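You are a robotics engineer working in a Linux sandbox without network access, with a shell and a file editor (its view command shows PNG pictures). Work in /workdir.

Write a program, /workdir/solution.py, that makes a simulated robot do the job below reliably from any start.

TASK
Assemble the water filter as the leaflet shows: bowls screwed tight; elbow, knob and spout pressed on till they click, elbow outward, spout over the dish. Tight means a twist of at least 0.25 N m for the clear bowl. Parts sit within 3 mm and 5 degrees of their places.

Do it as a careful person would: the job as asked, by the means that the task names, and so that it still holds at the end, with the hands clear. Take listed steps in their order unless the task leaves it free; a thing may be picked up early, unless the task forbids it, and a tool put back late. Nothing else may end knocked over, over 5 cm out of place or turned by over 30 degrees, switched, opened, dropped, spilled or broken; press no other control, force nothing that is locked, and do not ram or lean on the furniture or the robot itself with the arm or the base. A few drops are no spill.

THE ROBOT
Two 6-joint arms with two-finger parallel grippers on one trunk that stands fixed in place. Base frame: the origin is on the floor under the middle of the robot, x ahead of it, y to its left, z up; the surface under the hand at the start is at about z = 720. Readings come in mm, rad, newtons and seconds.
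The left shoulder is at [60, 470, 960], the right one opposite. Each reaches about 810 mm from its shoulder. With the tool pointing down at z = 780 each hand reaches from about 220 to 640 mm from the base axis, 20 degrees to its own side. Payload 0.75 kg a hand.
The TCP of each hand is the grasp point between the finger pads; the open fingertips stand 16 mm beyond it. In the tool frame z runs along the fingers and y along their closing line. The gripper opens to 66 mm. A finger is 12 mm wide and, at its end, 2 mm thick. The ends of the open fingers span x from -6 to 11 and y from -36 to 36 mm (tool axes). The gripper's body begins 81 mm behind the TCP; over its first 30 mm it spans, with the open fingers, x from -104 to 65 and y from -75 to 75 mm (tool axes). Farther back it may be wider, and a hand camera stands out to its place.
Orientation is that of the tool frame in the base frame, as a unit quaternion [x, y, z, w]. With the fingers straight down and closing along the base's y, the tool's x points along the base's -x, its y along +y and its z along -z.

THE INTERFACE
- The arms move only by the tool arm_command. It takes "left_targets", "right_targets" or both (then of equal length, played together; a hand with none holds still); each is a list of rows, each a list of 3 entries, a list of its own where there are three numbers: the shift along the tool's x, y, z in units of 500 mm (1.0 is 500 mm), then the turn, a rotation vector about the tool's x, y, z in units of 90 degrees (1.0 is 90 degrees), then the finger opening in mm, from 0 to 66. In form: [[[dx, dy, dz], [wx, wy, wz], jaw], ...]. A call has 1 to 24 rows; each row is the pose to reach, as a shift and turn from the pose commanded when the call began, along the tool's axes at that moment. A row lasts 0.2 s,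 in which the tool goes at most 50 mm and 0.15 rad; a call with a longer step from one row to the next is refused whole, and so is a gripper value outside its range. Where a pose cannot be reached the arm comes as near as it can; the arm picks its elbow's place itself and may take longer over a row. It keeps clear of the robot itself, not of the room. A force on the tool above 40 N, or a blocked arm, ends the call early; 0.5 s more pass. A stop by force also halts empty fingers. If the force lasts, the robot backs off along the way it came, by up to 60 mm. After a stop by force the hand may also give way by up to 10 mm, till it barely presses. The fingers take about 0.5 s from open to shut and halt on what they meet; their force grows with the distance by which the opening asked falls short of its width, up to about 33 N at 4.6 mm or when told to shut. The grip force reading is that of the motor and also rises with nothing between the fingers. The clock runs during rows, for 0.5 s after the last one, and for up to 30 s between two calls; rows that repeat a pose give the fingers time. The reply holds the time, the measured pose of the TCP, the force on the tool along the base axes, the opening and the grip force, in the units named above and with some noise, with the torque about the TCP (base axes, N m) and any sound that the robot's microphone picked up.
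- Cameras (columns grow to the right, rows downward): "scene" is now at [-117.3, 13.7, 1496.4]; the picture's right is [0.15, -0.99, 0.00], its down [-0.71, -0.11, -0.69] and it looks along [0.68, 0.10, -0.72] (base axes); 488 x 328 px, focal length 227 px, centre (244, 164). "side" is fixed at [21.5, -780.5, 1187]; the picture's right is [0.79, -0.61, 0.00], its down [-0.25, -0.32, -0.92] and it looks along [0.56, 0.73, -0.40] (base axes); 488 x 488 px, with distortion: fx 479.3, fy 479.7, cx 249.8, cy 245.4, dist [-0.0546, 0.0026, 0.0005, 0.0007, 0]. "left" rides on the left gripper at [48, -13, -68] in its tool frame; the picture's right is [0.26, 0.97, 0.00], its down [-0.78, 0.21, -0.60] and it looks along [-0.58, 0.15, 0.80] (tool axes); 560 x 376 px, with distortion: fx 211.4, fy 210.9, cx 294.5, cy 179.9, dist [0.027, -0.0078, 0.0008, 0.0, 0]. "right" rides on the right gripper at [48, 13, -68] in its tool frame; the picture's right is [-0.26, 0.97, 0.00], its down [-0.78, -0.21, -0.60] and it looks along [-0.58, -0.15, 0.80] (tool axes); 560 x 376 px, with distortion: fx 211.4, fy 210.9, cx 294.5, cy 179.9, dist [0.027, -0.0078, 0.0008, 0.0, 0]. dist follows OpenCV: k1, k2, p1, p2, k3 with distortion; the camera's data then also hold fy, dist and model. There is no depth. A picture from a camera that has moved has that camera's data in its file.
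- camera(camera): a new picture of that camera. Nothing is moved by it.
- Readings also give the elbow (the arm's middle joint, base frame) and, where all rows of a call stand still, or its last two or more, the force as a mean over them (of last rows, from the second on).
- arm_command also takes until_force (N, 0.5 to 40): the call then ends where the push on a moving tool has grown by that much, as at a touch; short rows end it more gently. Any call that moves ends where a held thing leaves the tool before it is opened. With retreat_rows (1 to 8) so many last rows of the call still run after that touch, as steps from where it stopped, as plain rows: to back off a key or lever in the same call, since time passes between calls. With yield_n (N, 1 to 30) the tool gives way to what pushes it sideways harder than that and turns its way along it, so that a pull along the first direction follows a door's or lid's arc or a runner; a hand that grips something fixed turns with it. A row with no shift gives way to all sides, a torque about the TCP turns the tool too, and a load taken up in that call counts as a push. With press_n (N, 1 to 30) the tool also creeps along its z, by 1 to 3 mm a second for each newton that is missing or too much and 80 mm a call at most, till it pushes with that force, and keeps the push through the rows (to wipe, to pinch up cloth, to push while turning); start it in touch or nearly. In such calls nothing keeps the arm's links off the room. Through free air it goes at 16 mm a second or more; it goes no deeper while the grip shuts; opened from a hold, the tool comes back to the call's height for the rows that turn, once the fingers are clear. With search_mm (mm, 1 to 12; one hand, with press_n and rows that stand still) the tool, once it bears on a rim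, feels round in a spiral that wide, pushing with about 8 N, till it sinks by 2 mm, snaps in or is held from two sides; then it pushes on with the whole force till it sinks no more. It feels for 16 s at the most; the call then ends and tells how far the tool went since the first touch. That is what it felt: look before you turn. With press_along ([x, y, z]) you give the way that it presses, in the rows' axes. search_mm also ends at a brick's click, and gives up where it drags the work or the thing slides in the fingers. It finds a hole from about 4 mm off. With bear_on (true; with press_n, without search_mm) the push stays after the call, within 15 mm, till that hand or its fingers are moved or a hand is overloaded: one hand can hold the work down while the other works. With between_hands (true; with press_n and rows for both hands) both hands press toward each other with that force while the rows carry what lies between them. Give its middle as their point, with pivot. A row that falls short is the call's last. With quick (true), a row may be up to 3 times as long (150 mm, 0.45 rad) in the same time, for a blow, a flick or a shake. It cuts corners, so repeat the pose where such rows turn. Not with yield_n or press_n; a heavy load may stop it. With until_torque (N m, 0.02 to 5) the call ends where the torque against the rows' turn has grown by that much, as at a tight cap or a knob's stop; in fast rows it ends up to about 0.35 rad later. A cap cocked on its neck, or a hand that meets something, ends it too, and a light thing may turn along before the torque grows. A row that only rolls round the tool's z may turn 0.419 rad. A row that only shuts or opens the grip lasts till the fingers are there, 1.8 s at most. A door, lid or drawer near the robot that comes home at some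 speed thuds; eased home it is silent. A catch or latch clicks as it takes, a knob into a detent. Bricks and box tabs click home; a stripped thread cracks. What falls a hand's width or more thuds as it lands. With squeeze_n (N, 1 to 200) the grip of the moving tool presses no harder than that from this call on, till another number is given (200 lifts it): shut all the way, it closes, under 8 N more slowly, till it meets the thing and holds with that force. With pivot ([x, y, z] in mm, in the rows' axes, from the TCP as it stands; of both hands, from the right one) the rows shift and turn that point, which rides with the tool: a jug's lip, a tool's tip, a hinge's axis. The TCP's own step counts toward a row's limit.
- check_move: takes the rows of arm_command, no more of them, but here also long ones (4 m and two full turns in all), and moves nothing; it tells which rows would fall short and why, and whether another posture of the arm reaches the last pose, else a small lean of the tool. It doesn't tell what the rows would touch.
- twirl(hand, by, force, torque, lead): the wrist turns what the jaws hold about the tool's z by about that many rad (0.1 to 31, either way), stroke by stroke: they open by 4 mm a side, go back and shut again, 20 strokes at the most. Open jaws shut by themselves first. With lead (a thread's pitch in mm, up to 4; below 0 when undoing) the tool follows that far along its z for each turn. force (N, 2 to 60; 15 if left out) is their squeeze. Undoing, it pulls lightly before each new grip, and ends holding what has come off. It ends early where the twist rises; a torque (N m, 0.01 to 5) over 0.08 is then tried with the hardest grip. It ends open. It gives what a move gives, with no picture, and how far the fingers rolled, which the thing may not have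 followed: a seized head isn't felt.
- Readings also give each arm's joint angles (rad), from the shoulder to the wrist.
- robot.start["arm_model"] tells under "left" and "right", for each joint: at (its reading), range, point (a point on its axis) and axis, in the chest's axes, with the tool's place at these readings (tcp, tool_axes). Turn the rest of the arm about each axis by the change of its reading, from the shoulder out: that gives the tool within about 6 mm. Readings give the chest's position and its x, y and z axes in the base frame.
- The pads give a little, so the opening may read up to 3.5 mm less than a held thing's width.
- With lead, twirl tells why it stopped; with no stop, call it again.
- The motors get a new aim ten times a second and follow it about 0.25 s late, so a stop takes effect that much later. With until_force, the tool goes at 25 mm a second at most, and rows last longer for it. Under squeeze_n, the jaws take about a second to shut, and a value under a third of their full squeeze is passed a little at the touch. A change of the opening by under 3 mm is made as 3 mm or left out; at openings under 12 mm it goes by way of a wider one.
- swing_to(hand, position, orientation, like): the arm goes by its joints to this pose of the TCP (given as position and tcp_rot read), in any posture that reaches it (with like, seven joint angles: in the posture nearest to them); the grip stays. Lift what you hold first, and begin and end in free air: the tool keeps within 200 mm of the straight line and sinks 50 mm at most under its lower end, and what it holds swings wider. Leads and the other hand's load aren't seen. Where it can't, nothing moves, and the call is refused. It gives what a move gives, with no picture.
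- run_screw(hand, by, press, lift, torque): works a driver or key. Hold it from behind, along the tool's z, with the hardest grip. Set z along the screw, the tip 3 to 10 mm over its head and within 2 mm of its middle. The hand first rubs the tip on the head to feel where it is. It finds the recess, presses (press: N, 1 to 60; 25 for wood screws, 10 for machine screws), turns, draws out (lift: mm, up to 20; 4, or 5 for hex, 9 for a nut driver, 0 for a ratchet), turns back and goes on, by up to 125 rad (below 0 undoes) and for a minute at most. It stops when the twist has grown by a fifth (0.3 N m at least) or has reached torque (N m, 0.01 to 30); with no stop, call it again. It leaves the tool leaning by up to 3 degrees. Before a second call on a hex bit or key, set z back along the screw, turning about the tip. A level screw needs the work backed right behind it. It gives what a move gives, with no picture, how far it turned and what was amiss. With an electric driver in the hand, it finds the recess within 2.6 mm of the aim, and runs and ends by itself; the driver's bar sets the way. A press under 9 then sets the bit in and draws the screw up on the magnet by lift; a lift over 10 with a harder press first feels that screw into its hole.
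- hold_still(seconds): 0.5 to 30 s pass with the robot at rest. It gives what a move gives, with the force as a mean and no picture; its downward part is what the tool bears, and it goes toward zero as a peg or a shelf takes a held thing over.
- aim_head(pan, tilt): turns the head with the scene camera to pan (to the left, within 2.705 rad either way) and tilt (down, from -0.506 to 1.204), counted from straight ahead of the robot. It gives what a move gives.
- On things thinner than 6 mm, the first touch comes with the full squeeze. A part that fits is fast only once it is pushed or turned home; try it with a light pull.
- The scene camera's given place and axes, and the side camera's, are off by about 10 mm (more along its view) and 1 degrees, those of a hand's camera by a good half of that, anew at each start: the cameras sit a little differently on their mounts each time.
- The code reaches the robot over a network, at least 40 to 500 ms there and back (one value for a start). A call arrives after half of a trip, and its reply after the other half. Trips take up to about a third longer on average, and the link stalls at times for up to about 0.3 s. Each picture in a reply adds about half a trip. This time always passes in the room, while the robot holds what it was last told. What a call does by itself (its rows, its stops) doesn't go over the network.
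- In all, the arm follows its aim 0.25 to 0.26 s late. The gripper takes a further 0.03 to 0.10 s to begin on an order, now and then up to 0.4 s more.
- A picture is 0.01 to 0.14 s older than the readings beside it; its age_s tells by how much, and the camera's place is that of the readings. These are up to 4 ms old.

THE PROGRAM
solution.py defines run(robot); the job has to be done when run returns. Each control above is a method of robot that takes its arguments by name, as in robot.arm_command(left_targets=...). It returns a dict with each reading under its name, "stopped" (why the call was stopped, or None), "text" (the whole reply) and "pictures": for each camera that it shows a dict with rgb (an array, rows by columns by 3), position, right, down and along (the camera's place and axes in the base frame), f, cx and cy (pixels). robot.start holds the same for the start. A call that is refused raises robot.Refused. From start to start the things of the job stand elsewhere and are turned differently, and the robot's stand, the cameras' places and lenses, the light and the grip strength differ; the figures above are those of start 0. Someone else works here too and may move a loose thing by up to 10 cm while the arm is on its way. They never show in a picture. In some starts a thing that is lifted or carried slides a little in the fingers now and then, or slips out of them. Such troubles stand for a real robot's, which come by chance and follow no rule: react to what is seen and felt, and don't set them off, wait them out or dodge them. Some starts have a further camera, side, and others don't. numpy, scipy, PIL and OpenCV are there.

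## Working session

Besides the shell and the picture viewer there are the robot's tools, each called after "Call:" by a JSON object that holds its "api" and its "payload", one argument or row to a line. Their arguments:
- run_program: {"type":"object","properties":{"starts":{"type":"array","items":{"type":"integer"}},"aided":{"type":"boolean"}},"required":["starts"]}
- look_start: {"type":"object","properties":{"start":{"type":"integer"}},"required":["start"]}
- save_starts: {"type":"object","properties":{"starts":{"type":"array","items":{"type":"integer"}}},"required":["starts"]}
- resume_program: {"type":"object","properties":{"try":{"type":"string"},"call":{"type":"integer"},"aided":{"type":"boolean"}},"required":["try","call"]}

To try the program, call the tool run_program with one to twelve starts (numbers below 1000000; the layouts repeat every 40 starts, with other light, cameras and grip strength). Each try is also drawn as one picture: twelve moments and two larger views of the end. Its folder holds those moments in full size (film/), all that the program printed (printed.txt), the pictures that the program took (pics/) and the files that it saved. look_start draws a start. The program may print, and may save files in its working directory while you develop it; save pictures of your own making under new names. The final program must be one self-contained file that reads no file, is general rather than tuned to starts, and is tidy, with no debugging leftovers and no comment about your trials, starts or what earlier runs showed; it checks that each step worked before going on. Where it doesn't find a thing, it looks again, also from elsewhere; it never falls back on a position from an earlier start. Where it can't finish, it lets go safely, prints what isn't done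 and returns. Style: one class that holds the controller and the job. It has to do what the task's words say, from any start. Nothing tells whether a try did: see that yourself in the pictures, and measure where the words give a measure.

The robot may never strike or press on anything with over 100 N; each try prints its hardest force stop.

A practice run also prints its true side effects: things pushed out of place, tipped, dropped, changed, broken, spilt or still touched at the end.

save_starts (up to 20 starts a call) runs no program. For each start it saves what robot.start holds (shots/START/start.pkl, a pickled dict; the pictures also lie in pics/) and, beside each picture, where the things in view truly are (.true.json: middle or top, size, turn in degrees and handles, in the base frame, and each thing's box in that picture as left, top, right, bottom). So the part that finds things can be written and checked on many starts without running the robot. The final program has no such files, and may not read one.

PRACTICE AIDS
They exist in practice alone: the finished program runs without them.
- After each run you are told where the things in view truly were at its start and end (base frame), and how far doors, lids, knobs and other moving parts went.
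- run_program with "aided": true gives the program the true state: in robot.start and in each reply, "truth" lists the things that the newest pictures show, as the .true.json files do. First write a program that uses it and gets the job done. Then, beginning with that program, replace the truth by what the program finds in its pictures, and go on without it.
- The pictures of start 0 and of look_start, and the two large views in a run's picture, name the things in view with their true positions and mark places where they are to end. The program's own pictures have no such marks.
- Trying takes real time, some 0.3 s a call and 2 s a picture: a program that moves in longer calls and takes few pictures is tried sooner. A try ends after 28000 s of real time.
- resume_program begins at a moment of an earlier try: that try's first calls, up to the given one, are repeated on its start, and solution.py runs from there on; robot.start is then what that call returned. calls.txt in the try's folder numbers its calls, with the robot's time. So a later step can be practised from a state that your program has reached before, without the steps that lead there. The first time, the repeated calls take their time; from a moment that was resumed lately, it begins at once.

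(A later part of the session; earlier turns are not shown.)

```bash
cd /workdir && sed -n 150,310p dev/src/b_vis.py
```

```text
    return values.reshape(pixels.shape[:-1] + image.shape[2:])


def find_edges(view, form, T, reach, others=()):
    """Seeks a shape's edges within reach pixels. T and the poses of others are in the camera's frame."""
    lines = contour(form, inv(T)[:3, 3])
    points, turn = carry(T, lines.points), T[:3, :3].T
    pixels = project(view, points)
    tangent, out = (project(view, points + 0.1 * v @ turn) - pixels for v in (lines.tangent, lines.out))
    normal = unit(tangent[:, ::-1] * [1, -1])
    normal *= np.sign(dot(normal, out))[:, None]
    seen = (points[:, 2] > 15) & (pixels > 3).all(1) & (pixels < np.array(view.free.shape[::-1]) - 4).all(1)
    if seen.any():
        seen &= sample(view.free, pixels) > 0
    for other, pose in others:
        seen[seen] = ~hidden(other, inv(pose)[:3, 3], carry(inv(pose), points[seen]), 1.0)
    edges = NS(points=lines.points[seen], normal=normal[seen], at=pixels[seen], keep=lines.keep[seen],
               colour=lines.colour[seen], size=10 * norm(tangent[seen]), weight=np.zeros(seen.sum()))
    if not seen.any():
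        return edges
    steps = np.arange(-reach - 2, reach + 3.0)
    probes = edges.at[:, None] + steps[:, None] * edges.normal[:, None]
    rgb, free = sample(view.rgb, probes), sample(view.free, probes) > 0
    like, slope = likeness(tone(rgb), TONES[edges.colour][:, None]), norm(rgb[:, 2:] - rgb[:, :-2])
    before, here, after = slope[:, :-2], slope[:, 1:-1], slope[:, 2:]
    leaves_colour = np.maximum(like[:, :-4], like[:, 1:-3]) - np.minimum(like[:, 4:], like[:, 3:-1])
    mirrors = edges.colour[:, None] == NAMES.index('chrome')
    score = np.clip(3 * leaves_colour, 0.3 * mirrors, 1) * np.minimum(here / 0.25, 1)
    score *= (here >= before) & (here > after) & free[:, :-4] & free[:, 4:]
    best = np.arange(len(score)), np.argmax(score * np.exp(-0.5 * (steps[2:-2] / (0.7 * reach + 0.5)) ** 2), 1)
    fine = 0.5 * (before - after)[best] / np.minimum((before - 2 * here + after)[best], -1e-6)
    edges.weight = score[best] * (score[best] > 0.1)
    edges.at = edges.at + (steps[2:-2][best[1]] + (fine + BLUR) * (edges.weight > 0))[:, None] * edges.normal
    return edges


def misses(view, edges, T):
    """How many pixels each edge is missed by, and how a twist of the shape changes that."""
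    points = carry(T, edges.points)
    pixels = project(view, points + 0.01 * np.r_[np.zeros((1, 3)), T[:3, :3].T][:, None])
    slope = 100 * dot(edges.normal, pixels[1:] - pixels[0]).T
    return dot(edges.normal, edges.at - pixels[0]), np.c_[slope, cross(edges.points, slope)]


def fit(views, form, guess, known, reaches=(12, 8, 5, 3, 2), others=(), start=None):
    """Moves a shape till its edges lie on those in the views. known is the information on the guess."""
    T, eyes = guess if start is None else start, [inv(view.pose) for view in views]
    for reach in reaches:
        found = [find_edges(view, form, eye @ T, reach, [(f, eye @ pose) for f, pose in others])
                 for view, eye in zip(views, eyes)]
        trust = np.concatenate([edges.weight * np.minimum(edges.size / 1.5, 1) for edges in found])
        if (trust > 0).sum() < 6:
            return NS(pose=T, share=0.0, count=0, merit=-np.inf, info=0 * known, edges=found)
        for scale in (0.6, 0.3, 0.25):
            miss, J = map(np.concatenate, zip(*(misses(v, e, eye @ T) for v, e, eye in zip(views, found, eyes))))
            weighted = J.T * trust / ((1 + (miss / (scale * reach)) ** 2) * (0.7 + 0.15 * reach)) ** 2
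            T = T @ twist(np.linalg.solve(weighted @ J + known, weighted @ miss - known @ untwist(inv(guess) @ T)))
    hit = (trust > 0) & (np.abs(miss) < 1.2)
    return NS(pose=T, share=hit.mean(), count=int(hit.sum()), merit=3 * hit.sum() - 2 * len(hit), info=weighted @ J, edges=found)


def finger_lines(width, depth):
    """For each finger its outer edge and its pad's far edge, at these depths behind the tip."""
    depth = np.asarray(depth, float)[:, None]
    outer = [8.2, width / 2 + 2.08, 16] + depth * [0.203, 0.435, -1]
    pad = [-1.5, width / 2 - 0.07, 16] + depth * [-0.363, 0.101, -1]
    return [(side, outer * [1, side, 1], pad * [1, side, 1]) for side in (1, -1)]


def finger_shape(width):
    lines = []
    for side, outer, pad in finger_lines(width, (0, 2, 45, 55)):
        lines += [(outer[1], outer[2], X, 30, 'finger'), (pad[1], pad[3], -side * Y, 30, 'finger'),
                  (pad[0] + 6.7 * X, pad[0] + 1.7 * X, Z, 10, 'finger')]
    return shape(lines=lines)


def mask_fingers(view, mount, width):
    for side, outer, pad in finger_lines(width, np.linspace(0, 56, 5)):
        knuckle = [(x, side * (width / 2 + y), z) for x, z in ((22, -40), (30, -49), (26, -58), (20, -72), (-30, -85)) for y in (8, 25)]
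        for points in (np.r_[outer, pad, outer[:1] - 2 * X], np.r_[knuckle, pad[-1:]]):
            hull = cv2.convexHull(project(view, carry(inv(mount), points)).round().astype(np.int32))
            cv2.fillConvexPoly(view.free, hull, 0)
            cv2.polylines(view.free, [hull], True, 0, 3)


# ---------------------------------------------------------------- the table as a chart

CELL, MARGIN = 4.0, 70


def chart(views, low=(100, -760), high=(940, 720)):
    """Cells on the table, and for each how far the views agree on a colour at some height over it."""
    cells = np.stack(np.meshgrid(*map(np.arange, low, high, (CELL, CELL)), indexing='ij'), -1).astype(np.float32)

    @lru_cache(3)
    def layer(height):
        seen = []
        for view in views:
            local = carry(inv(view.pose), np.dstack([cells, np.full(cells.shape[:2], TABLE + height)])).astype(np.float32)
            pixels, far = project(view, local), norm(local)
            weight = sample(view.free, pixels) * (local[..., 2] > 0.45 * far) * (400 / np.maximum(far, 250)) ** 3
            seen.append((weight > 0.03, weight[weight > 0.03], tone(sample(view.rgb, pixels)[weight > 0.03])))
        return seen

    @lru_cache(None)
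    def agreement(colour, height):
        total, count = np.zeros((2,) + cells.shape[:2], np.float32)
        for where, weight, tones in layer(height):
            total[where] += weight * likeness(tones, TONES[NAMES.index(colour)])
            count[where] += weight
        return np.pad(total / (count + 0.02), MARGIN)

    return NS(cells=cells, agreement=agreement)


def table_top(table):
    """The outline of the green table top on a chart."""
    green = table.agreement('table', 0)[MARGIN:-MARGIN, MARGIN:-MARGIN] > 0.45
    green = cv2.morphologyEx(green.astype(np.uint8), cv2.MORPH_OPEN, np.ones((9, 9), np.uint8))
    return cv2.boxPoints(cv2.minAreaRect(table.cells[green > 0]))


def inside(outline, places):
    """How far places lie within a rectangle."""
    inward = unit(np.roll(outline, -1, 0) - outline)
    return dot(places[..., None, :2] - outline, inward).min(-1)


def match(table, kind, rest, yaws, count, outline=None):
    """The poses, with their scores, at which a thing's probes (colour, weight, points) best find their colours.

    Each eighth of a turn gives its own best places, so that a thing's look-alike turns are all tried.
    """
    rows, columns = table.cells.shape[:2]
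    rest, scores = shift(-carry(rest, kind.middle) * [1, 1, 0]) @ rest, np.zeros((len(yaws), rows, columns), np.float32)
    spots = [(2 * round(z / 2) if z < 12 else 6 * round(z / 6), x, y, colour, weight / len(points))
             for colour, weight, points in kind.probes for x, y, z in carry(rest, points)]
    for height, x, y, colour, weight in sorted(spots):
        seen = weight * table.agreement(colour, max(height, 0))
        for score, (i, j) in zip(scores, (carry(spin(2, yaws), [x, y, 0])[:, :2] / CELL + MARGIN).round().astype(int)):
            score += seen[i:i + rows, j:j + columns]
    if outline is not None:
        scores *= inside(outline, table.cells) > 5
    found = []
    for sector in np.array_split(np.arange(len(yaws)), min(8, len(yaws))):
        score, yaw = scores[sector].max(0), yaws[sector][scores[sector].argmax(0)]
        peaks = np.argwhere((score == cv2.dilate(score, np.ones((11, 11), np.uint8))) & (score > 0.15))
        for i, j in peaks[np.argsort(-score[tuple(peaks.T)])[:count]]:
            found.append((score[i, j], shift([*table.cells[i, j], TABLE]) @ spin(2, yaw[i, j]) @ rest))
    return found


def best_of(found, count):
    return sorted(found, key=lambda entry: -entry[0])[:count]


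def visibility(view, points):
    """The share of the points that lie in the free part of a view."""
    local = carry(inv(view.pose), points)
    return np.mean(sample(view.free, project(view, local)) * (local[:, 2] > 0.45 * norm(local)))
```

```bash
cd /workdir && cat dev/src/d_robot.py
```

```text
class Trouble(Exception):
    """A step did not work out."""


class OutOfReach(Trouble):
    """The arm came only as near as it could."""


class FilterAssembly:
    """The controller of the two arms and the job that they do."""

    def __init__(self, robot):
        self.robot, self.reply = robot, robot.start
        self.arms = [self.new_arm(name, side) for name, side in SIDES.items()]
        self.tables, self.sightings, self.base, self.things, self.unseen = {}, [], None, [], []
        self.table = self.last_arm = None
        self.random = np.random.default_rng(0)

    def new_arm(self, name, side):
        arm = NS(name=name, side=side, root=np.array([60, 470 * side, 960.0]), errors=np.zeros(15), jaw=66.0, load=None,
                 home=np.array([0.15 * side, -0.25, 1.95, 0, 1.35, 0]), aim=None, adrift=True, trend=np.zeros(6),
                 lag=LAG.copy(), lag_info=np.tile(np.diag([1, 10, 4, 100.0]), (6, 1, 1)))
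        arm.mount = arm.given_mount = inv(self.read_pose(arm)) @ camera_pose(self.reply['pictures'][name])
        return arm

    # ------------------------------------------------------------ where the arms are

    def reading(self, arm, name):
        return np.array(self.reply[f'{arm.name}_{name}'], float)

    def read_pose(self, arm):
        return twist(np.r_[self.reading(arm, 'position'), Rotation.from_quat(self.reading(arm, 'tcp_rot')).as_rotvec()])

    def joints(self, arm):
        """The joint readings, from the tool's pose, which is read more finely than they are."""
        return joints_for(arm.root, self.read_pose(arm))

    def tool(self, arm, q=None, errors=None):
        """Where the tool truly is at these joint readings, or now."""
        q, errors = self.joints(arm) if q is None else q, arm.errors if errors is None else errors
        return links(arm.root + errors[:3], q + errors[3:9])[-1] @ twist(errors[9:])

    def solve(self, arm, T):
        """The joint readings that truly give the tool poses T."""
        return joints_for(arm.root + arm.errors[:3], T @ inv(twist(arm.errors[9:]))) - arm.errors[3:9]

    # ------------------------------------------------------------ moving

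    def swing(self, arm, q):
        """Goes to q through free air and thereby learns the commanded pose anew."""
        arm.aim = q + dot(arm.lag, lag_terms(q, 0))
        T = links(arm.root, arm.aim)[-1]
        self.reply = self.robot.swing_to(hand=arm.name, position=T[:3, 3].tolist(),
                                         orientation=Rotation.from_matrix(T[:3, :3]).as_quat().tolist())
        arm.adrift = False

    def bearing(self, arm):
        """Where each joint stands in its band of friction, from -1 to 1."""
        if arm.adrift:
            return arm.trend
        q = self.joints(arm)
        middle, top = (dot(arm.lag, lag_terms(q, trend)) for trend in (0, 1))
        return np.clip((arm.aim - q - middle) / np.maximum(top - middle, 1e-3), -1, 1)

    def send(self, arm, aims, may_stop=False, **options):
        """Commands these joint angles, one row each. Tells why the arm stopped, if it was meant to feel its way."""
        self.last_arm = arm
        T = links(arm.root, np.r_[[arm.aim], aims])[-1]
        steps = untwist(inv(T[:-1]) @ T[1:])
        parts = np.maximum(norm(steps[:, :3]) / 48, norm(steps[:, 3:]) / 0.14).astype(int) + 1
        aims = np.concatenate([np.linspace(a, b, n + 1)[1:] for a, b, n in zip([arm.aim, *aims], aims, parts)])
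        for first in range(0, len(aims), 24):
            batch = aims[first:first + 24]
            steps = untwist(inv(links(arm.root, arm.aim)[-1]) @ links(arm.root, batch)[-1])
            rows = [[(step[:3] / 500).tolist(), (step[3:] / (np.pi / 2)).tolist(), float(arm.jaw)] for step in steps]
            self.reply = self.robot.arm_command(**{arm.name + '_targets': rows}, **options)
            arm.aim = batch[-1]
            if 'out of reach' in self.reply['text']:
                self.swing(arm, self.joints(arm))
                raise OutOfReach('the arm cannot go there')
            if self.reply['stopped']:
                arm.aim, arm.adrift = self.joints(arm), True
                if 'left the tool' in self.reply['stopped'] or not (may_stop or options):
                    raise Trouble(self.reply['stopped'])
                return self.reply['stopped']
        return None

    def follow(self, arm, path, pace=40.0, afresh=False, **options):
        """Follows a fine path of joint readings, easing in and out and making up for sag and friction.

        Afresh, the aims come from the model of the lag alone; else they go on from the last aim.
        """
        path = np.r_[[self.joints(arm)], path]
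        T = links(arm.root, path)[-1]
        steps = untwist(inv(T[:-1]) @ T[1:])
        effort = np.max([norm(steps[:, :3]) / pace, norm(steps[:, 3:]) / 0.11, np.abs(np.diff(path, axis=0)).max(1) / 0.13], 0)
        effort = np.r_[0, np.cumsum(effort + 1e-9)]
        count = int(effort[-1] + 3) if effort[-1] > 0.5 else 1
        speed = np.minimum(3, np.minimum(np.arange(count + 1), count + 1 - np.arange(count + 1)))
        rows = np.stack([np.interp(np.cumsum(speed) / speed.sum() * effort[-1], effort, q) for q in path.T], 1)
        trends = [self.bearing(arm)]
        for step in np.diff(rows, axis=0):
            trends.append(np.clip(trends[-1] + step / 0.002, -1, 1))
        terms, arm.trend = lag_terms(rows, np.array(trends)), trends[-1]
        aims = rows + dot(arm.lag, terms)
        fade = np.minimum(np.arange(count)[:, None] / 3, 1) if afresh else 0
        stopped = self.send(arm, aims[1:] + (arm.aim - aims[0]) * (1 - fade), **options)
        if afresh and count > 4 and not (stopped or arm.adrift):
            arm.lag_info += terms[-1][:, :, None] * terms[-1][:, None]
            gain = np.linalg.solve(arm.lag_info, terms[-1][..., None])[..., 0]
            arm.lag += gain * np.clip(rows[-1] - self.joints(arm), -0.01, 0.01)[:, None]
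        return stopped

    def glide(self, arm, goal, pace=15.0, **options):
        """Moves the tool straight to a pose."""
        return self.follow(arm, self.line(arm, self.tool(arm), goal), pace, **options)

    def settle(self, arm, goal, point, axis, across=0.6):
        """Brings a point that rides with the tool to its place at the goal, most exactly across the axis.

        The big joints stick and slip, above all when they turn back, so small errors are left to the wrist.
        """
        weights = np.r_[np.diag([3.0, 3, 0.7]) @ frame(np.zeros(3), axis, axis[[1, 2, 0]] + 0.1)[:3, :3].T @ np.eye(3, 6),
                        50 * np.eye(3, 6, 3)]

        def error(q):
            T = self.tool(arm, q)
            return np.concatenate([carry(goal, point) - carry(T, point), untwist(goal @ inv(T))[..., 3:]], -1)

        for attempt in range(6):
            q = self.joints(arm)
            miss, wanted = error(q), self.solve(arm, goal) - q
            free = np.abs(wanted) > np.where(wanted * self.bearing(arm) > 0, [4, 3, 6, 0, 0, 0], [8, 6, 12, 0, 0, 0]) * 1e-3
            there = norm(cross(miss[:3], axis)) < across * (1 + attempt / 5) and not free[:3].any()
            if there or norm(self.reading(arm, 'wrist_force')) > 14:
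                break
            J = weights @ (miss - error(q + 1e-4 * np.eye(6))).T * 1e4 * free
            self.follow(arm, [q + 0.85 * np.linalg.solve(J.T @ J + 400 * np.eye(6), J.T @ weights @ miss)])
        miss = error(self.joints(arm))
        self.note('settled', attempt, miss * [1, 1, 1, 57, 57, 57])
        return miss

    def arrive(self, arm, goal, point, way, across=0.6):
        """Comes to a pose along a way, stopping short at first so that no joint has to turn back."""
        self.glide(arm, shift(-3.5 * way) @ goal, 8)
        return self.settle(arm, goal, point, way, across)

    def relax(self, arm):
        """Aims at where the arm is, so that it stops pushing."""
        q = self.joints(arm)
        self.send(arm, np.tile(q + dot(arm.lag, lag_terms(q, 0)), (2, 1)))

    def press(self, arm, force, rows, aside=np.zeros(3), **options):
        """Pushes straight down with this force, moving aside meanwhile."""
        aims = joints_for(arm.root, shift(np.linspace(0 * aside, aside, rows)) @ links(arm.root, arm.aim)[-1])
        self.send(arm, aims, press_n=force, press_along=(-self.tool(arm)[2, :3]).tolist(), **options)
        arm.adrift = True

    def push_till_click(self, arm, point):
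        """Pushes straight down at a point of the tool, ever harder. Tells whether something clicked.

        Each joint's aim leads by what that joint gives, so that no sideways force builds up.
        """
        start, lead = arm.aim, -GIVE * leverage(self.joints(arm), point)
        for force in (10, 18, 24, 29, 33, 35):
            more = np.clip(force - self.reading(arm, 'wrist_force')[2], 2, 10)
            stopped = self.send(arm, arm.aim + np.minimum(np.arange(1, 6) / 3, 1)[:, None] * more * lead, may_stop=True)
            clicked = any(sound in self.reply['text'] for sound in ('snap', 'click'))
            self.note('push', force, self.reading(arm, 'wrist_force'), self.tool(arm)[:3, 3], clicked, stopped)
            if clicked or stopped:
                break
        if not stopped:
            self.send(arm, np.linspace(arm.aim, start, 4)[1:])
        return clicked

    def twist_felt(self, arm):
        """The torque against a clockwise roll of the hand."""
        return -self.reading(arm, 'moment') @ self.read_pose(arm)[:3, 2]

    def line(self, arm, start, goal):
        """The joint readings along a straight way of the tool."""
        step = untwist(inv(start) @ goal)
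        count = int(max(norm(step[:3]) / 6, norm(step[3:]) / 0.04)) + 1
        return self.solve(arm, start @ twist(np.linspace(0, 1, count + 1)[1:, None] * step))

    def set_jaw(self, arm, opening, rows=1, **options):
        arm.jaw = opening
        self.send(arm, np.tile(arm.aim, (rows, 1)), **options)

    # ------------------------------------------------------------ looking

    def look(self, camera):
        """A new view from a hand or, with None, from the head."""
        name = camera.name if camera else 'scene'
        picture = self.robot.camera(camera=name)['pictures'][name]
        if name not in self.tables:
            self.tables[name] = table_colour(picture['rgb'])
        view = make_view(picture, self.tables[name])
        if camera:
            view.arm, view.width = camera, self.reading(camera, 'width')
            view.q = joints_for(camera.root, view.pose @ inv(camera.given_mount))
            view.tool = self.tool(camera, view.q)
            view.pose = view.tool @ camera.mount
            mask_fingers(view, camera.mount, view.width)
        return view

    def calibrate_mount(self, arm):
        """Finds the camera's true place on the hand from the outlines of the fingers."""
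        views = []
        for opening in (20, 42, 66):
            self.set_jaw(arm, opening, 3)
            views.append(self.look(arm))
            views[-1].free[:], views[-1].pose = 1, np.eye(4)
        forms, known, results = [finger_shape(view.width) for view in views], belief((5, 5, 10), 0.7), []
        for depth in (0, -14, 14):
            error = np.r_[0, 0, depth, 0, 0, 0.0]
            for reach in (45, 40, 30, 20, 14, 10, 6, 4, 3, 2):
                T, info, pull, hits = inv(arm.mount @ twist(error)), known, -known @ error, []
                for view, form in zip(views, forms):
                    edges = find_edges(view, form, T, reach)
                    miss, J = misses(view, edges, T)
                    slope = J[:, :3] @ T[:3, :3].T
                    J = -np.c_[slope, cross(carry(T, edges.points), slope)]
                    weighted = J.T * edges.weight / ((1 + (2 * miss / reach) ** 2) * (0.7 + 0.15 * reach)) ** 2
                    info, pull = info + weighted @ J, pull + weighted @ miss
                    hits += list((edges.weight > 0) & (np.abs(miss) < 1))
                error += np.linalg.solve(info, pull)
            results.append((np.mean(hits), error))
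        share, error = max(results, key=lambda result: result[0])
        self.note('mount', arm.name, share, error * [1, 1, 1, 100, 100, 100])
        if share > 0.6:
            arm.mount = arm.mount @ twist(error)
        return share > 0.6

    def sight_base(self, view, result):
        """Adds a sighting of the base and refits the errors of both arms and the base's place to all."""
        spread = 3 * np.linalg.inv(result.info + belief(50, 10)) + np.linalg.inv(belief(0.5, 0.12))
        self.sightings.append((view.arm.side, view.q, inv(view.arm.mount @ inv(view.pose) @ result.pose),
                               np.linalg.cholesky(np.linalg.inv(spread)).T))
        sides, q, seen, weights = map(np.array, zip(*self.sightings))

        def residuals(x):
            base, out = shift([x[0], x[1], TABLE]) @ spin(2, x[2]), np.zeros((len(q), 6))
            for arm, errors in zip(self.arms, x[3:].reshape(2, -1)):
                own = sides == arm.side
                if own.any():
                    out[own] = untwist(seen[own] @ inv(self.tool(arm, q[own], errors)) @ base)
            return dot(weights, out[:, None])

        x = np.r_[self.base[:2, 3], yaw_of(self.base), self.arms[0].errors, self.arms[1].errors]
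        known = np.diag(np.r_[0, 0, 0, ERROR_SPREAD ** -2, ERROR_SPREAD ** -2])
        for scale in (100, 5, 3):
            miss = residuals(x)
            J = np.stack([1e4 * (residuals(x + 1e-4 * e) - miss).ravel() for e in np.eye(len(x))], 1)
            weighted = J.T * np.repeat(1 / (1 + dot(miss, miss) / scale ** 2), 6)
            x = x - np.linalg.solve(weighted @ J + known, weighted @ miss.ravel() + known @ x)
        self.base = shift([x[0], x[1], TABLE]) @ spin(2, x[2])
        self.arms[0].errors, self.arms[1].errors = x[3:].reshape(2, -1)
        view.pose = self.tool(view.arm, view.q) @ view.arm.mount
        return norm(residuals(x))

    def spot_base(self, views):
        """Roughly where the base is."""
        for _, pose in best_of(match(chart(views), BASE, UPRIGHT, np.radians(np.arange(-30, 31, 3)), 1), 1):
            return pose
        raise Trouble('the base is nowhere to be seen')

    def calibrate_arm(self, arm):
        """Looks at the base from many postures, to learn how the arm's readings err."""
        targets = carry(self.base, block(0, np.arange(-90, 91, 10) + 40 * arm.side, DECK))
        good, tour = 0, self.viewpoints(arm, targets, 14)[::-1]
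        while tour and good < 10:
            self.travel(arm, tour.pop(int(np.argmin(norm(tour - self.joints(arm)))) if good else -1))
            view = self.look(arm)
            if good < 3:
                starts = [self.base @ shift([x, y, 0]) for x, y in zip(*mesh((0, -30, 30) if not good else 0, (0, -24, 24, -48, 48)))]
                result = max((fit([view], BASE.form, T, belief(15, 4), (24, 16, 10, 6, 4)) for T in starts), key=lambda r: r.count)
                result = fit([view], BASE.form, result.pose, belief(50, 10), (4, 3, 2))
            else:
                result = fit([view], BASE.form, self.base, belief(15, 4), (14, 8, 5, 3, 2))
            self.note('view', arm.name, result.share, result.count, untwist(inv(self.base) @ result.pose) * [1, 1, 1, 57, 57, 57])
            if result.share > 0.65 and result.count > 120:
                misfit = self.sight_base(view, result)
                good += 1
        if good < 5:
            raise Trouble(f'the {arm.name} camera does not make out the base')
        self.note('errors', arm.name, arm.errors * np.repeat([1, 57, 57, 1, 57], 3), misfit, self.base[:3, 3])

    def overview(self, arm):
        """Views of this arm's half of the table from high above."""
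        views, arm.jaw = [], 66.0
        for x, y, z, heading, tilt in LOOKOUTS:
            self.travel(arm, self.solve(arm, pointing([x, y * arm.side, z], heading * arm.side, tilt)))
            views.append(self.look(arm))
        return views

    def calibrate(self):
        for arm in self.arms:
            self.swing(arm, arm.home)
        self.base = self.spot_base([self.look(None)])
        self.unseen = [(UNSEEN, self.base)]
        views = []
        for arm in self.arms:
            self.calibrate_mount(arm)
            self.calibrate_arm(arm)
            views += self.overview(arm)
        for view in views:
            view.pose = self.tool(view.arm, view.q) @ view.arm.mount
        return views

    def note(self, *words, **extra):
        pass
```

```bash
cd /workdir && cat dev/src/e_find.py dev/src/f_plan.py
```

```text
    # ------------------------------------------------------------ finding things

    def named(self, name):
        return [thing for thing in self.things if thing.name == name]

    @staticmethod
    def nearest_views(views, room, pose, count=4):
        """The views that show most of a thing, from closest by."""
        points = carry(pose, room.balls[:, :3])
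        worth = [visibility(view, points) ** 2 / norm(view.pose[:3, 3] - points.mean(0)) for view in views]
        return [views[i] for i in np.argsort(worth)[::-1][:count] if worth[i] > 0] or views[:1]

    def may_rest(self, thing, pose, slack):
        """Whether this place is not taken by anything else."""
        kind = thing.kind
        if min(norm((carry(pose, kind.middle) - arm.root)[:2]) for arm in self.arms) > 800 and thing.name != 'leaflet':
            return False
        for other in self.things:
            if other is not thing and other.pose is not None:
                apart = 100 if {thing.name, other.name} == {'rack', 'stand'} else 25 * (other.name == thing.name)
                if norm(carry(other.pose, other.kind.middle) - carry(pose, kind.middle)) < apart:
                    return False
        cores = [foot + axis * length / 2 for foot, axis, length, _, bore in kind.room.rounds if not bore]
        points = carry(pose, np.vstack([kind.room.balls[:, :3], kind.probes[0][2]] + cores))
        points[:, 2] = np.maximum(points[:, 2], TABLE)
        return self.gaps(points, 0, self.obstacles([thing])).min() > -slack

    def candidates(self, thing, views, table, count):
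        """Fits of a thing at its likeliest places, the best first."""
        kind, found, results = thing.kind, [], []
        for rest in kind.rests:
            step = 360 if kind.symmetric and rest[2, 2] > 0.99 else 4 if np.ptp(kind.room.balls[:, :3]) > 130 else 15
            spots = match(table, kind, rest, np.radians(np.arange(0, 360, step)), 4 + count, self.table)
            found += best_of([(score, pose) for score, pose in best_of(spots, 32) if self.may_rest(thing, pose, 10)], 2 + 4 * count)
        found = best_of(found, 6 + 6 * count)
        if thing.name == 'spout':
            found += [(0.6, stand.pose @ ON_STAND) for stand in self.named('stand') if stand.pose is not None]
        for score, pose in found:
            near = self.nearest_views(views, kind.room, pose)
            leeway = dict(spout=6, elbow=5, ring=4).get(thing.name, 1.5)
            result = self.refit(near, thing, pose, (10, leeway), (leeway, 10), (7, 5, 3, 2))
            result = self.refit(near, thing, result.pose, (10, leeway), (leeway, 10), (4, 3, 2))
            result.probed = score
            result.worth = result.count / (result.count / max(result.share, 0.01) + 15) + 0.5 * score
            results.append(result)
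        return sorted(results, key=lambda result: -result.worth)

    def locate(self, things, views, table):
        """Seeks these things on a chart of the views. Those not found are left without a pose."""
        for thing in things:
            thing.pose = None
        for name in KINDS:
            wanted = [thing for thing in things if thing.name == name]
            for result in self.candidates(wanted[0], views, table, len(wanted)) if wanted else ():
                if wanted and result.share > 0.42 and result.worth > 0.68 and self.may_rest(wanted[0], result.pose, 5):
                    self.note('found', name, result.worth, result.probed, result.share, untwist(result.pose))
                    wanted.pop(0).pose = result.pose

    def viewpoints(self, arm, targets, count, away=(170, 260)):
        """Free and widely differing postures from which the hand's camera sees these targets."""
        targets = targets[self.random.integers(len(targets), size=900)]
        heading, tilt, roll, away = self.random.uniform((-1.0, -0.1, -1.2, away[0]), (1.0, 0.7, 1.2, away[1]), (900, 4)).T
        heading += np.arctan2(*(targets - arm.root).T[1::-1])
        q = self.solve(arm, pointing(targets, heading, tilt, roll) @ shift(away[:, None] * -Z))
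        q = q[((q > LOW + 0.1) & (q < HIGH - 0.1)).all(1) & (np.abs(q[:, 5]) < 1.9) & (self.body_gap(arm, q) > 20)]
        q = q[(self.clearance(arm, q, self.swept_balls(arm), self.obstacles() + self.unseen) > 20) & (self.tool(arm, q)[:, 2, 3] > TABLE + 140)]
        tour = [q[np.argmin(norm(q - np.median(q, 0)))]] if len(q) else []
        while 0 < len(tour) < count:
            tour.append(q[np.argmax(norm((q[:, None] - tour) * [3, 2, 2, 1, 1.5, 0.7]).min(1))])
        return tour

    def views_of(self, place, count, scatter=0.0, away=(170, 260)):
        """Views of a place by the hand on its side."""
        arm = min(self.arms, key=lambda arm: norm(arm.root - place))
        arm.jaw, views = 66.0, []
        for q in self.viewpoints(arm, place + circle(scatter, 0), count, away):
            self.travel(arm, q)
            views.append(self.look(arm))
        return views

    def survey(self, things, views=None):
        """Seeks these things on the whole table."""
        for _ in range(3):
            views = views or [view for arm in self.arms for view in self.overview(arm)]
            table = chart(views)
            self.table = table_top(table) if self.table is None else self.table
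            self.locate(things, views, table)
            things, views = [thing for thing in things if thing.pose is None], None
            if not things:
                return
        raise Trouble(f'the {things[0].name} is nowhere to be seen')

    def seek(self, thing):
        """Finds a thing again that is no longer where it was, close by or else anywhere."""
        if thing.pose is not None:
            place = np.r_[carry(thing.pose, thing.kind.middle)[:2], TABLE + 20]
            views = self.views_of(place, 4, 50, (200, 280))
            self.locate([thing], views, chart(views, place[:2] - 240, place[:2] + 240))
        if thing.pose is None:
            self.survey([thing])

    # ------------------------------------------------------------ planning

    def obstacles(self, without=()):
        """The room and pose of all that stands about."""
        things = [(thing.kind.room, thing.pose) for thing in self.things
                  if thing.pose is not None and not any(thing is other for other in without)]
        return [(BASE.room, self.base), (BODY, np.eye(4))] + things

    @staticmethod
    def gaps(points, radii, obstacles):
        """The gap between each ball and the nearest obstacle, up to 30 mm."""
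        gap = np.minimum(points[..., 2] - TABLE - radii, 30)
        radii, (x, y, z) = np.broadcast_to(radii, gap.shape), np.moveaxis(points, -1, 0).copy()
        reach = radii + 30
        for room, pose in obstacles:
            corners, pad = carry(pose, room.balls[:, :3]), room.balls[:, 3].max() + 2
            low, high = corners.min(0) - pad, corners.max(0) + pad
            near = (z - reach < high[2]) & (y + reach > low[1]) & (y - reach < high[1]) & (x + reach > low[0]) & (x - reach < high[0])
            if near.any():
                gap[near] = np.minimum(gap[near], distance(room, carry(inv(pose), points[near])) - radii[near])
        return gap

    def clearance(self, arm, q, balls, obstacles):
        """The least gap around the forearm and the balls that ride with the tool, for each posture."""
        frames = links(arm.root + arm.errors[:3], q + arm.errors[3:9])
        points = np.concatenate([carry(frames[-1], balls[:, :3]), carry(frames[2], np.outer((-50, -110, -170), Z))], -2)
        return self.gaps(points, np.r_[balls[:, 3], 40, 40, 40], obstacles).min(-1)

    def swept_balls(self, arm):
        balls = hand_balls(arm.side, min(arm.jaw, 66) if arm.load is None else arm.load.width)
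        if arm.load is None:
            return balls
        load = arm.load.thing.kind.room.balls
        return np.r_[balls, np.c_[carry(arm.load.pose, load[:, :3]), load[:, 3]]]

    @staticmethod
    def body_gap(arm, q):
        """How much nearer to its body the robot would let the hand come, roughly."""
        x, _, z = np.moveaxis(carry(links(arm.root, q)[-1], BODY_GUARD[:, :3]), -1, 0)
        return (np.hypot(np.maximum(x - 152, 0), np.maximum(np.abs(z - 800) - 12, 0)) - BODY_GUARD[:, 3]).min(-1)

    def strain(self, arm, q):
        """A cost that grows as a posture nears the arm's limits or the robot's body."""
        room, gap = np.minimum(q - LOW, HIGH - q), self.body_gap(arm, q)
        cost = 2 * (np.maximum(1 - room / [0.3, 0.2, 0.45, 0.4, 0.35, 0.8], 0) ** 2).sum(-1) + 0.03 * (q[..., 3] ** 2 + q[..., 5] ** 2)
        cost += 10 * np.maximum(0.75 - q[..., 2], 0) + 0.3 * np.maximum(15 - gap, 0)
        return np.where((room.min(-1) > 0) & (gap > -14), cost, np.inf)

    def route(self, arm, goal):
        """A fine path in joint space that keeps clear of everything, through random waypoints if need be.

        Away from its ends it stays above the loose parts, since any of them may have been moved.
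        """
        ends, balls = np.array([self.joints(arm), goal]), self.swept_balls(arm)
        obstacles, lever = self.obstacles([arm.load.thing] if arm.load else []) + self.unseen, [600, 600, 500, 200, 280, 110]

        def room(q):
            height = (carry(self.tool(arm, q), balls[:, :3])[..., 2] - balls[:, 3]).min(-1) - TABLE
            return np.c_[self.clearance(arm, q, balls, obstacles), self.body_gap(arm, q), height]

        spread = self.random.uniform([-0.2, -0.6, -0.35, -0.2, -0.35, -0.2], [0.2, 0, 0.35, 0.2, 0.35, 0.2], (80, 6))
        share = np.clip(self.random.uniform(-0.7, 1.7, (80, 1)), 0, 1)
        nodes = ends[0] + share * (ends[1] - ends[0]) + spread * self.random.uniform(0.2, 1, (80, 1))
        rises = np.arange(1, 7)[:, None, None]
        raised = [ends + rises * [0, -0.08, 0, 0, 0.04, 0], self.solve(arm, shift(rises * 30 * Z) @ self.tool(arm, ends))]
        nodes = np.clip(np.r_[np.reshape(raised, (-1, 6)), nodes], LOW, HIGH)
        nodes, at_ends = np.r_[ends, [arm.home], nodes[(room(nodes) > [20, 20, 115]).all(1)]], room(ends) - [1, 1, 8]
        for widening in np.array([(0.1, 0.1, 0.45), (0.05, 0.05, 0.2), (0.02, 0.02, 0.05)]):
            lengths, checked = norm((nodes[:, None] - nodes) * lever) + 60, set()

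            def is_free(leg, path):
                away = norm((path[:, None] - ends) * lever)[..., None]
                if leg in checked or (room(path) >= np.minimum((at_ends + away * widening).min(1), [18, 18, 110])).all():
                    checked.add(leg)
                    return True
                lengths[leg] = lengths[leg[::-1]] = 0
                return False

            for _ in range(250):
                total, before = dijkstra(lengths, indices=1, return_predecessors=True)
                if not np.isfinite(total[0]):
                    break
                stops = [0]
                while stops[-1] != 1:
                    stops.append(before[stops[-1]])
                legs = {leg: np.linspace(*nodes[list(leg)], int(lengths[leg] / 12)) for leg in zip(stops, stops[1:])}
                if all(map(is_free, legs, legs.values())):
                    return np.concatenate(list(legs.values()))
        raise Trouble('there is no free way for the arm')

    def travel(self, arm, goal):
        """Goes to a posture through free air, the other arm out of the way."""
        for other in self.arms:
            if other is not arm and norm(self.joints(other) - other.home) > 0.15:
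                self.follow(other, self.route(other, other.home), afresh=not other.adrift)
                self.swing(other, other.home)
        self.follow(arm, self.route(arm, goal), 30 if arm.load else 42, afresh=not arm.adrift)

    def pose_costs(self, arm, T, width, rise, others):
        """What it costs to bring the open hand to each pose along its fingers, and to raise it from there."""
        q = self.solve(arm, np.stack([T, T @ shift(-STAND_OFF / 2 * Z), T @ shift(-STAND_OFF * Z), shift(rise * Z) @ T]))
        cost = self.strain(arm, q).max(0) + np.where(np.abs(q - q[0]).max((0, -1)) > 1.0, np.inf, 0) + 0.6 * (1 + T[:, 2, 2])
        for stage in range(4):
            live = np.isfinite(cost)
            gap = self.clearance(arm, q[stage, live], hand_balls(arm.side, opening_for(width)), others)
            cost[live] += np.where(gap < 1.2, np.inf, (stage == 0) * 3 / np.maximum(gap, 1))
        return cost

    def handling_costs(self, arm, kind, poses, rise, others, cant=UPRIGHT, any_yaw=False):
        """For each pose of a thing and each hold on it, a cost and the tool's pose. A round thing is held from its best side."""
        T = poses[:, None, None] @ spin(2, AROUND if kind.symmetric or any_yaw else [0.0]) @ cant @ kind.holds[:, None]
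        cost = np.where(T[..., 2, 2] < 0.2, (self.self_collisions(arm, kind) + kind.penalties / 2)[:, None], np.inf)
        for width in np.unique(kind.widths):
            live = np.argwhere(np.isfinite(cost) & (kind.widths[:, None] == width))
            for batch in (tuple(live[first:first + 3000].T) for first in range(0, len(live), 3000)):
                cost[batch] += self.pose_costs(arm, T[batch], width, rise, others)
        return cost.min(2), np.take_along_axis(T, cost.argmin(2)[..., None, None, None], 2)[:, :, 0]

    @staticmethod
    def self_collisions(arm, kind):
        """Infinite for the holds in which the open hand would touch the thing itself."""
        balls = np.array([hand_balls(arm.side, opening_for(width)) for width in kind.widths])
        gaps = [distance(kind.room, carry(kind.holds @ shift(-back * Z), balls[..., :3])) - balls[..., 3] for back in (0, 15, 30)]
        return np.where(np.min(gaps, (0, 2)) < 2, np.inf, 0)

    def stopovers(self, thing, others):
        """Poses in which a thing can be set down to be taken anew, at roomy places that both hands reach well."""
        kind = thing.kind
        places = block(np.arange(200, 700, 12.0), np.arange(-500, 500, 12.0), TABLE + 3)
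        room = np.min([distance(other, carry(inv(pose), places)) for other, pose in others] + [inside(self.table, places) - 12], 0)
        room[room < np.abs(kind.room.balls[:, 1]).max() + 16] = -np.inf
        away, sites = np.array([norm(places - arm.root) for arm in self.arms]), []
        own = np.abs(away[norm(thing.pose[:3, 3] - [arm.root for arm in self.arms]).argmin()] - 450)
        for cost in 4 * [away.max(0) - 3 * np.minimum(room, 60), own - 4 * np.minimum(room, 100), away.max(0) - 4 * np.minimum(room, 100)]:
            best = np.argmin(np.where(room > 0, cost, np.inf))
            if room[best] > 0:
                sites.append(places[best] - 3 * Z)
                room[norm(places - places[best]) < 70] = -np.inf
        poses = [np.zeros((0, 4, 4))]
        for rest in kind.rests[:2 if thing.name == 'spout' else 3]:
            upright = rest[2, 2] > 0.9
            if upright or abs(thing.pose[2, 2]) < 0.5 and (kind.symmetric or rest[2, 1] * thing.pose[2, 1] > 0):
                yaws = spin(2, [0.0] if upright and kind.symmetric else AROUND[::2])
                poses += [shift(site) @ yaws @ shift(-carry(rest, kind.middle) * [1, 1, 0]) @ rest for site in sites[:9 if len(yaws) > 1 and thing.name != 'spout' else None]]
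        poses = np.concatenate(poses)
        points = carry(poses, kind.room.balls[:, :3])
        free = (self.gaps(points + 20 * Z, 16, [(other, shift(20 * Z) @ pose) for other, pose in others]) > 0) & (inside(self.table, points) > 20)
        return poses[free.all(1)]

    def plan(self, thing, seat, later=None, early=False):
        """The next move of a thing toward its seat: the arm, the hold, and where it is taken and put.

        later holds the obstacles as they will be at the thing's turn. An early move is made before they are there.
        Where there is no better way, the fingertips may graze what the thing lies on.
        """
        kind, now = thing.kind, self.obstacles([thing])
        later, balls = later or now, kind.room.balls

        def options(*task):
            return [np.stack(part) for part in zip(*(self.handling_costs(arm, kind, *task) for arm in self.arms))]

        sunk = max(TABLE - (carry(thing.pose, balls[:, :3])[:, 2] - balls[:, 3]).min(), 0)
        for graze in (0, 2, 4):
            poses = np.array([shift((sunk + graze) * Z) @ thing.pose, shift(kind.drop * Z) @ self.base @ seat])
            take, take_at = options(poses[:1], self.lift_for(thing), now if early else later)
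            take += graze
            if take.min() < 6:
                break
        for arm, tool in thing.tried:
            take[int(arm.side < 0)] += 3 * (norm(untwist(inv(tool) @ take_at[int(arm.side < 0), 0]) / [150, 150, 150, 1, 1, 1]) < 0.3)
        put, put_at = options(poses[1:], kind.rise - kind.drop, later, spin(0, HOOK * (thing.name == 'ring')), thing.name == 'spout')
        put[..., (kind.widths < 15) & (thing.name == 'spout')] = np.inf
        for arm, cost in zip(self.arms, put):
            _, y, z = carry(inv(arm.mount) @ inv(kind.holds), np.zeros(3)).T
            cost += 4 * np.clip((np.abs(y) / np.maximum(z, 1) - 0.45) / 0.3, 0, 1)
        costs = first = np.concatenate([take, put + (np.inf if early else 0)], 1)
        if (early or (take + put).min() > REGRASP + 1.5) and thing.name != 'ring':
            poses = np.r_[poses, self.stopovers(thing, now + later if early else later)]
            costs = np.concatenate([take + np.inf, put, options(poses[2:], LIFT, later)[0]], 1)
            via, via_at = options(shift(3 * Z) @ poses[2:], LIFT, now if early else later)
            first, put_at = np.concatenate([first, via], 1), np.concatenate([put_at, via_at], 1)
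        legs = np.array([(take + first).min((0, 2))] + [(costs[:, i, None] + costs).min((0, 2)) for i in range(1, len(poses))]) + REGRASP
        total, before = dijkstra(np.where(np.isfinite(legs), legs, 0).T, indices=1, return_predecessors=True)
        if not np.isfinite(total[0]):
            return NS(cost=np.inf)
        to = before[0]
        side, hold = np.unravel_index((take[:, 0] + first[:, to]).argmin(), take[:, 0].shape)
        return NS(cost=total[0] - REGRASP, thing=thing, arm=self.arms[side], width=kind.widths[hold], seat=seat, grip=inv(poses[0]) @ take_at[side, 0, hold],
                  put=put_at[side, to - 1, hold], stopover=None if to == 1 else poses[to], leg=legs[0, to] - REGRASP)

    def plan_turn(self, thing):
        """The arm, the hold and the yaws by which a part that stands on its peg is best turned toward its place."""
        kind, seat, moves = ON_PEG[thing.name], self.base @ thing.seat, []
        yaw = yaw_of(inv(seat) @ thing.pose)
        for end in [yaw] if kind.symmetric else [0, np.copysign(2 * np.pi, yaw)]:
            yaws = np.linspace(yaw, end, int(abs(yaw - end) / 0.2) + 2)
            to_do = np.where(yaws == end, 0, np.where(np.abs(yaws - yaw) > 0.4, REGRASP + 2 * np.abs(yaws - end), np.inf))
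            for arm in self.arms:
                cost, tools = self.handling_costs(arm, kind, seat @ spin(2, yaws), 10, self.obstacles([thing]))
                cost = np.maximum.accumulate(cost) + to_do[:, None] + abs(yaw - end) / 3
                last, hold = np.unravel_index(cost.argmin(), cost.shape)
                moves.append(NS(cost=cost.min(), thing=thing, arm=arm, width=kind.widths[hold], grip=inv(seat @ spin(2, yaw)) @ tools[0, hold],
                                yaws=yaws[:last + 1], arrives=yaws[last] == end))
        move = min(moves, key=lambda move: move.cost)
        if not np.isfinite(move.cost):
            raise Trouble(f'no hand can press the {thing.name} on')
        return move

    def lift_for(self, thing):
        """How far a thing has to go straight up to be clear."""
        return max(thing.kind.rise, LIFT) if distance(BASE.room, (inv(self.base) @ thing.pose)[:3, 3]) < 8 else LIFT

    def best_pose(self, poses, costs, opening, thing):
        """The arm and the one of these tool poses that are best for working on a thing from above."""
        options = []
        for arm in self.arms:
            q = self.solve(arm, shift(np.outer((0, LIFT), Z))[:, None] @ poses)
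            gap = self.clearance(arm, q, hand_balls(arm.side, opening), self.obstacles([thing])).min(0)
            options += zip(costs + self.strain(arm, q).max(0) + np.where(gap < 1, np.inf, 3 / np.maximum(gap, 1)), [arm] * len(poses), poses)
        cost, arm, pose = min(options, key=lambda option: option[0])
        if not np.isfinite(cost):
            raise Trouble(f'no hand can get at the {thing.name}')
        return arm, pose

    def stroke_for(self, bowl):
        """The arm and the tool's poses, seen from the seat, for a long stroke round a bowl with the hand as upright as can be."""
        tilts, options = np.radians(np.arange(-35, 36, 7)), []
        T = spin(2, -np.radians(np.arange(0, 500, 10))) @ (pointing(80 * Z, 0, tilts) @ shift(-8 * Z))[:, None]
        for arm in self.arms:
            q = self.solve(arm, shift(np.outer((0, 35), Z))[:, None, None] @ self.base @ bowl.seat @ T)
            gap = self.clearance(arm, q, hand_balls(arm.side, 66), self.obstacles([bowl])).min(0)
            cost = self.strain(arm, q).max(0) + 4 * np.abs(tilts)[:, None] + np.where(gap < 4, np.inf, 3 / np.maximum(gap, 1))
            for count in (14, 11, 8, 5):
                worst = np.lib.stride_tricks.sliding_window_view(cost, count, 1).max(-1) + 10 / count
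                tilt, first = np.unravel_index(worst.argmin(), worst.shape)
                options.append((worst.min(), arm, T[tilt, first:first + count]))
        cost, arm, stroke = min(options, key=lambda option: option[0])
        if not np.isfinite(cost):
            raise Trouble('no hand can turn the bowl')
        self.note('stroke', arm.name, cost, len(stroke), np.degrees(angle(stroke[0, :3, 2], -Z)))
        return arm, stroke
```

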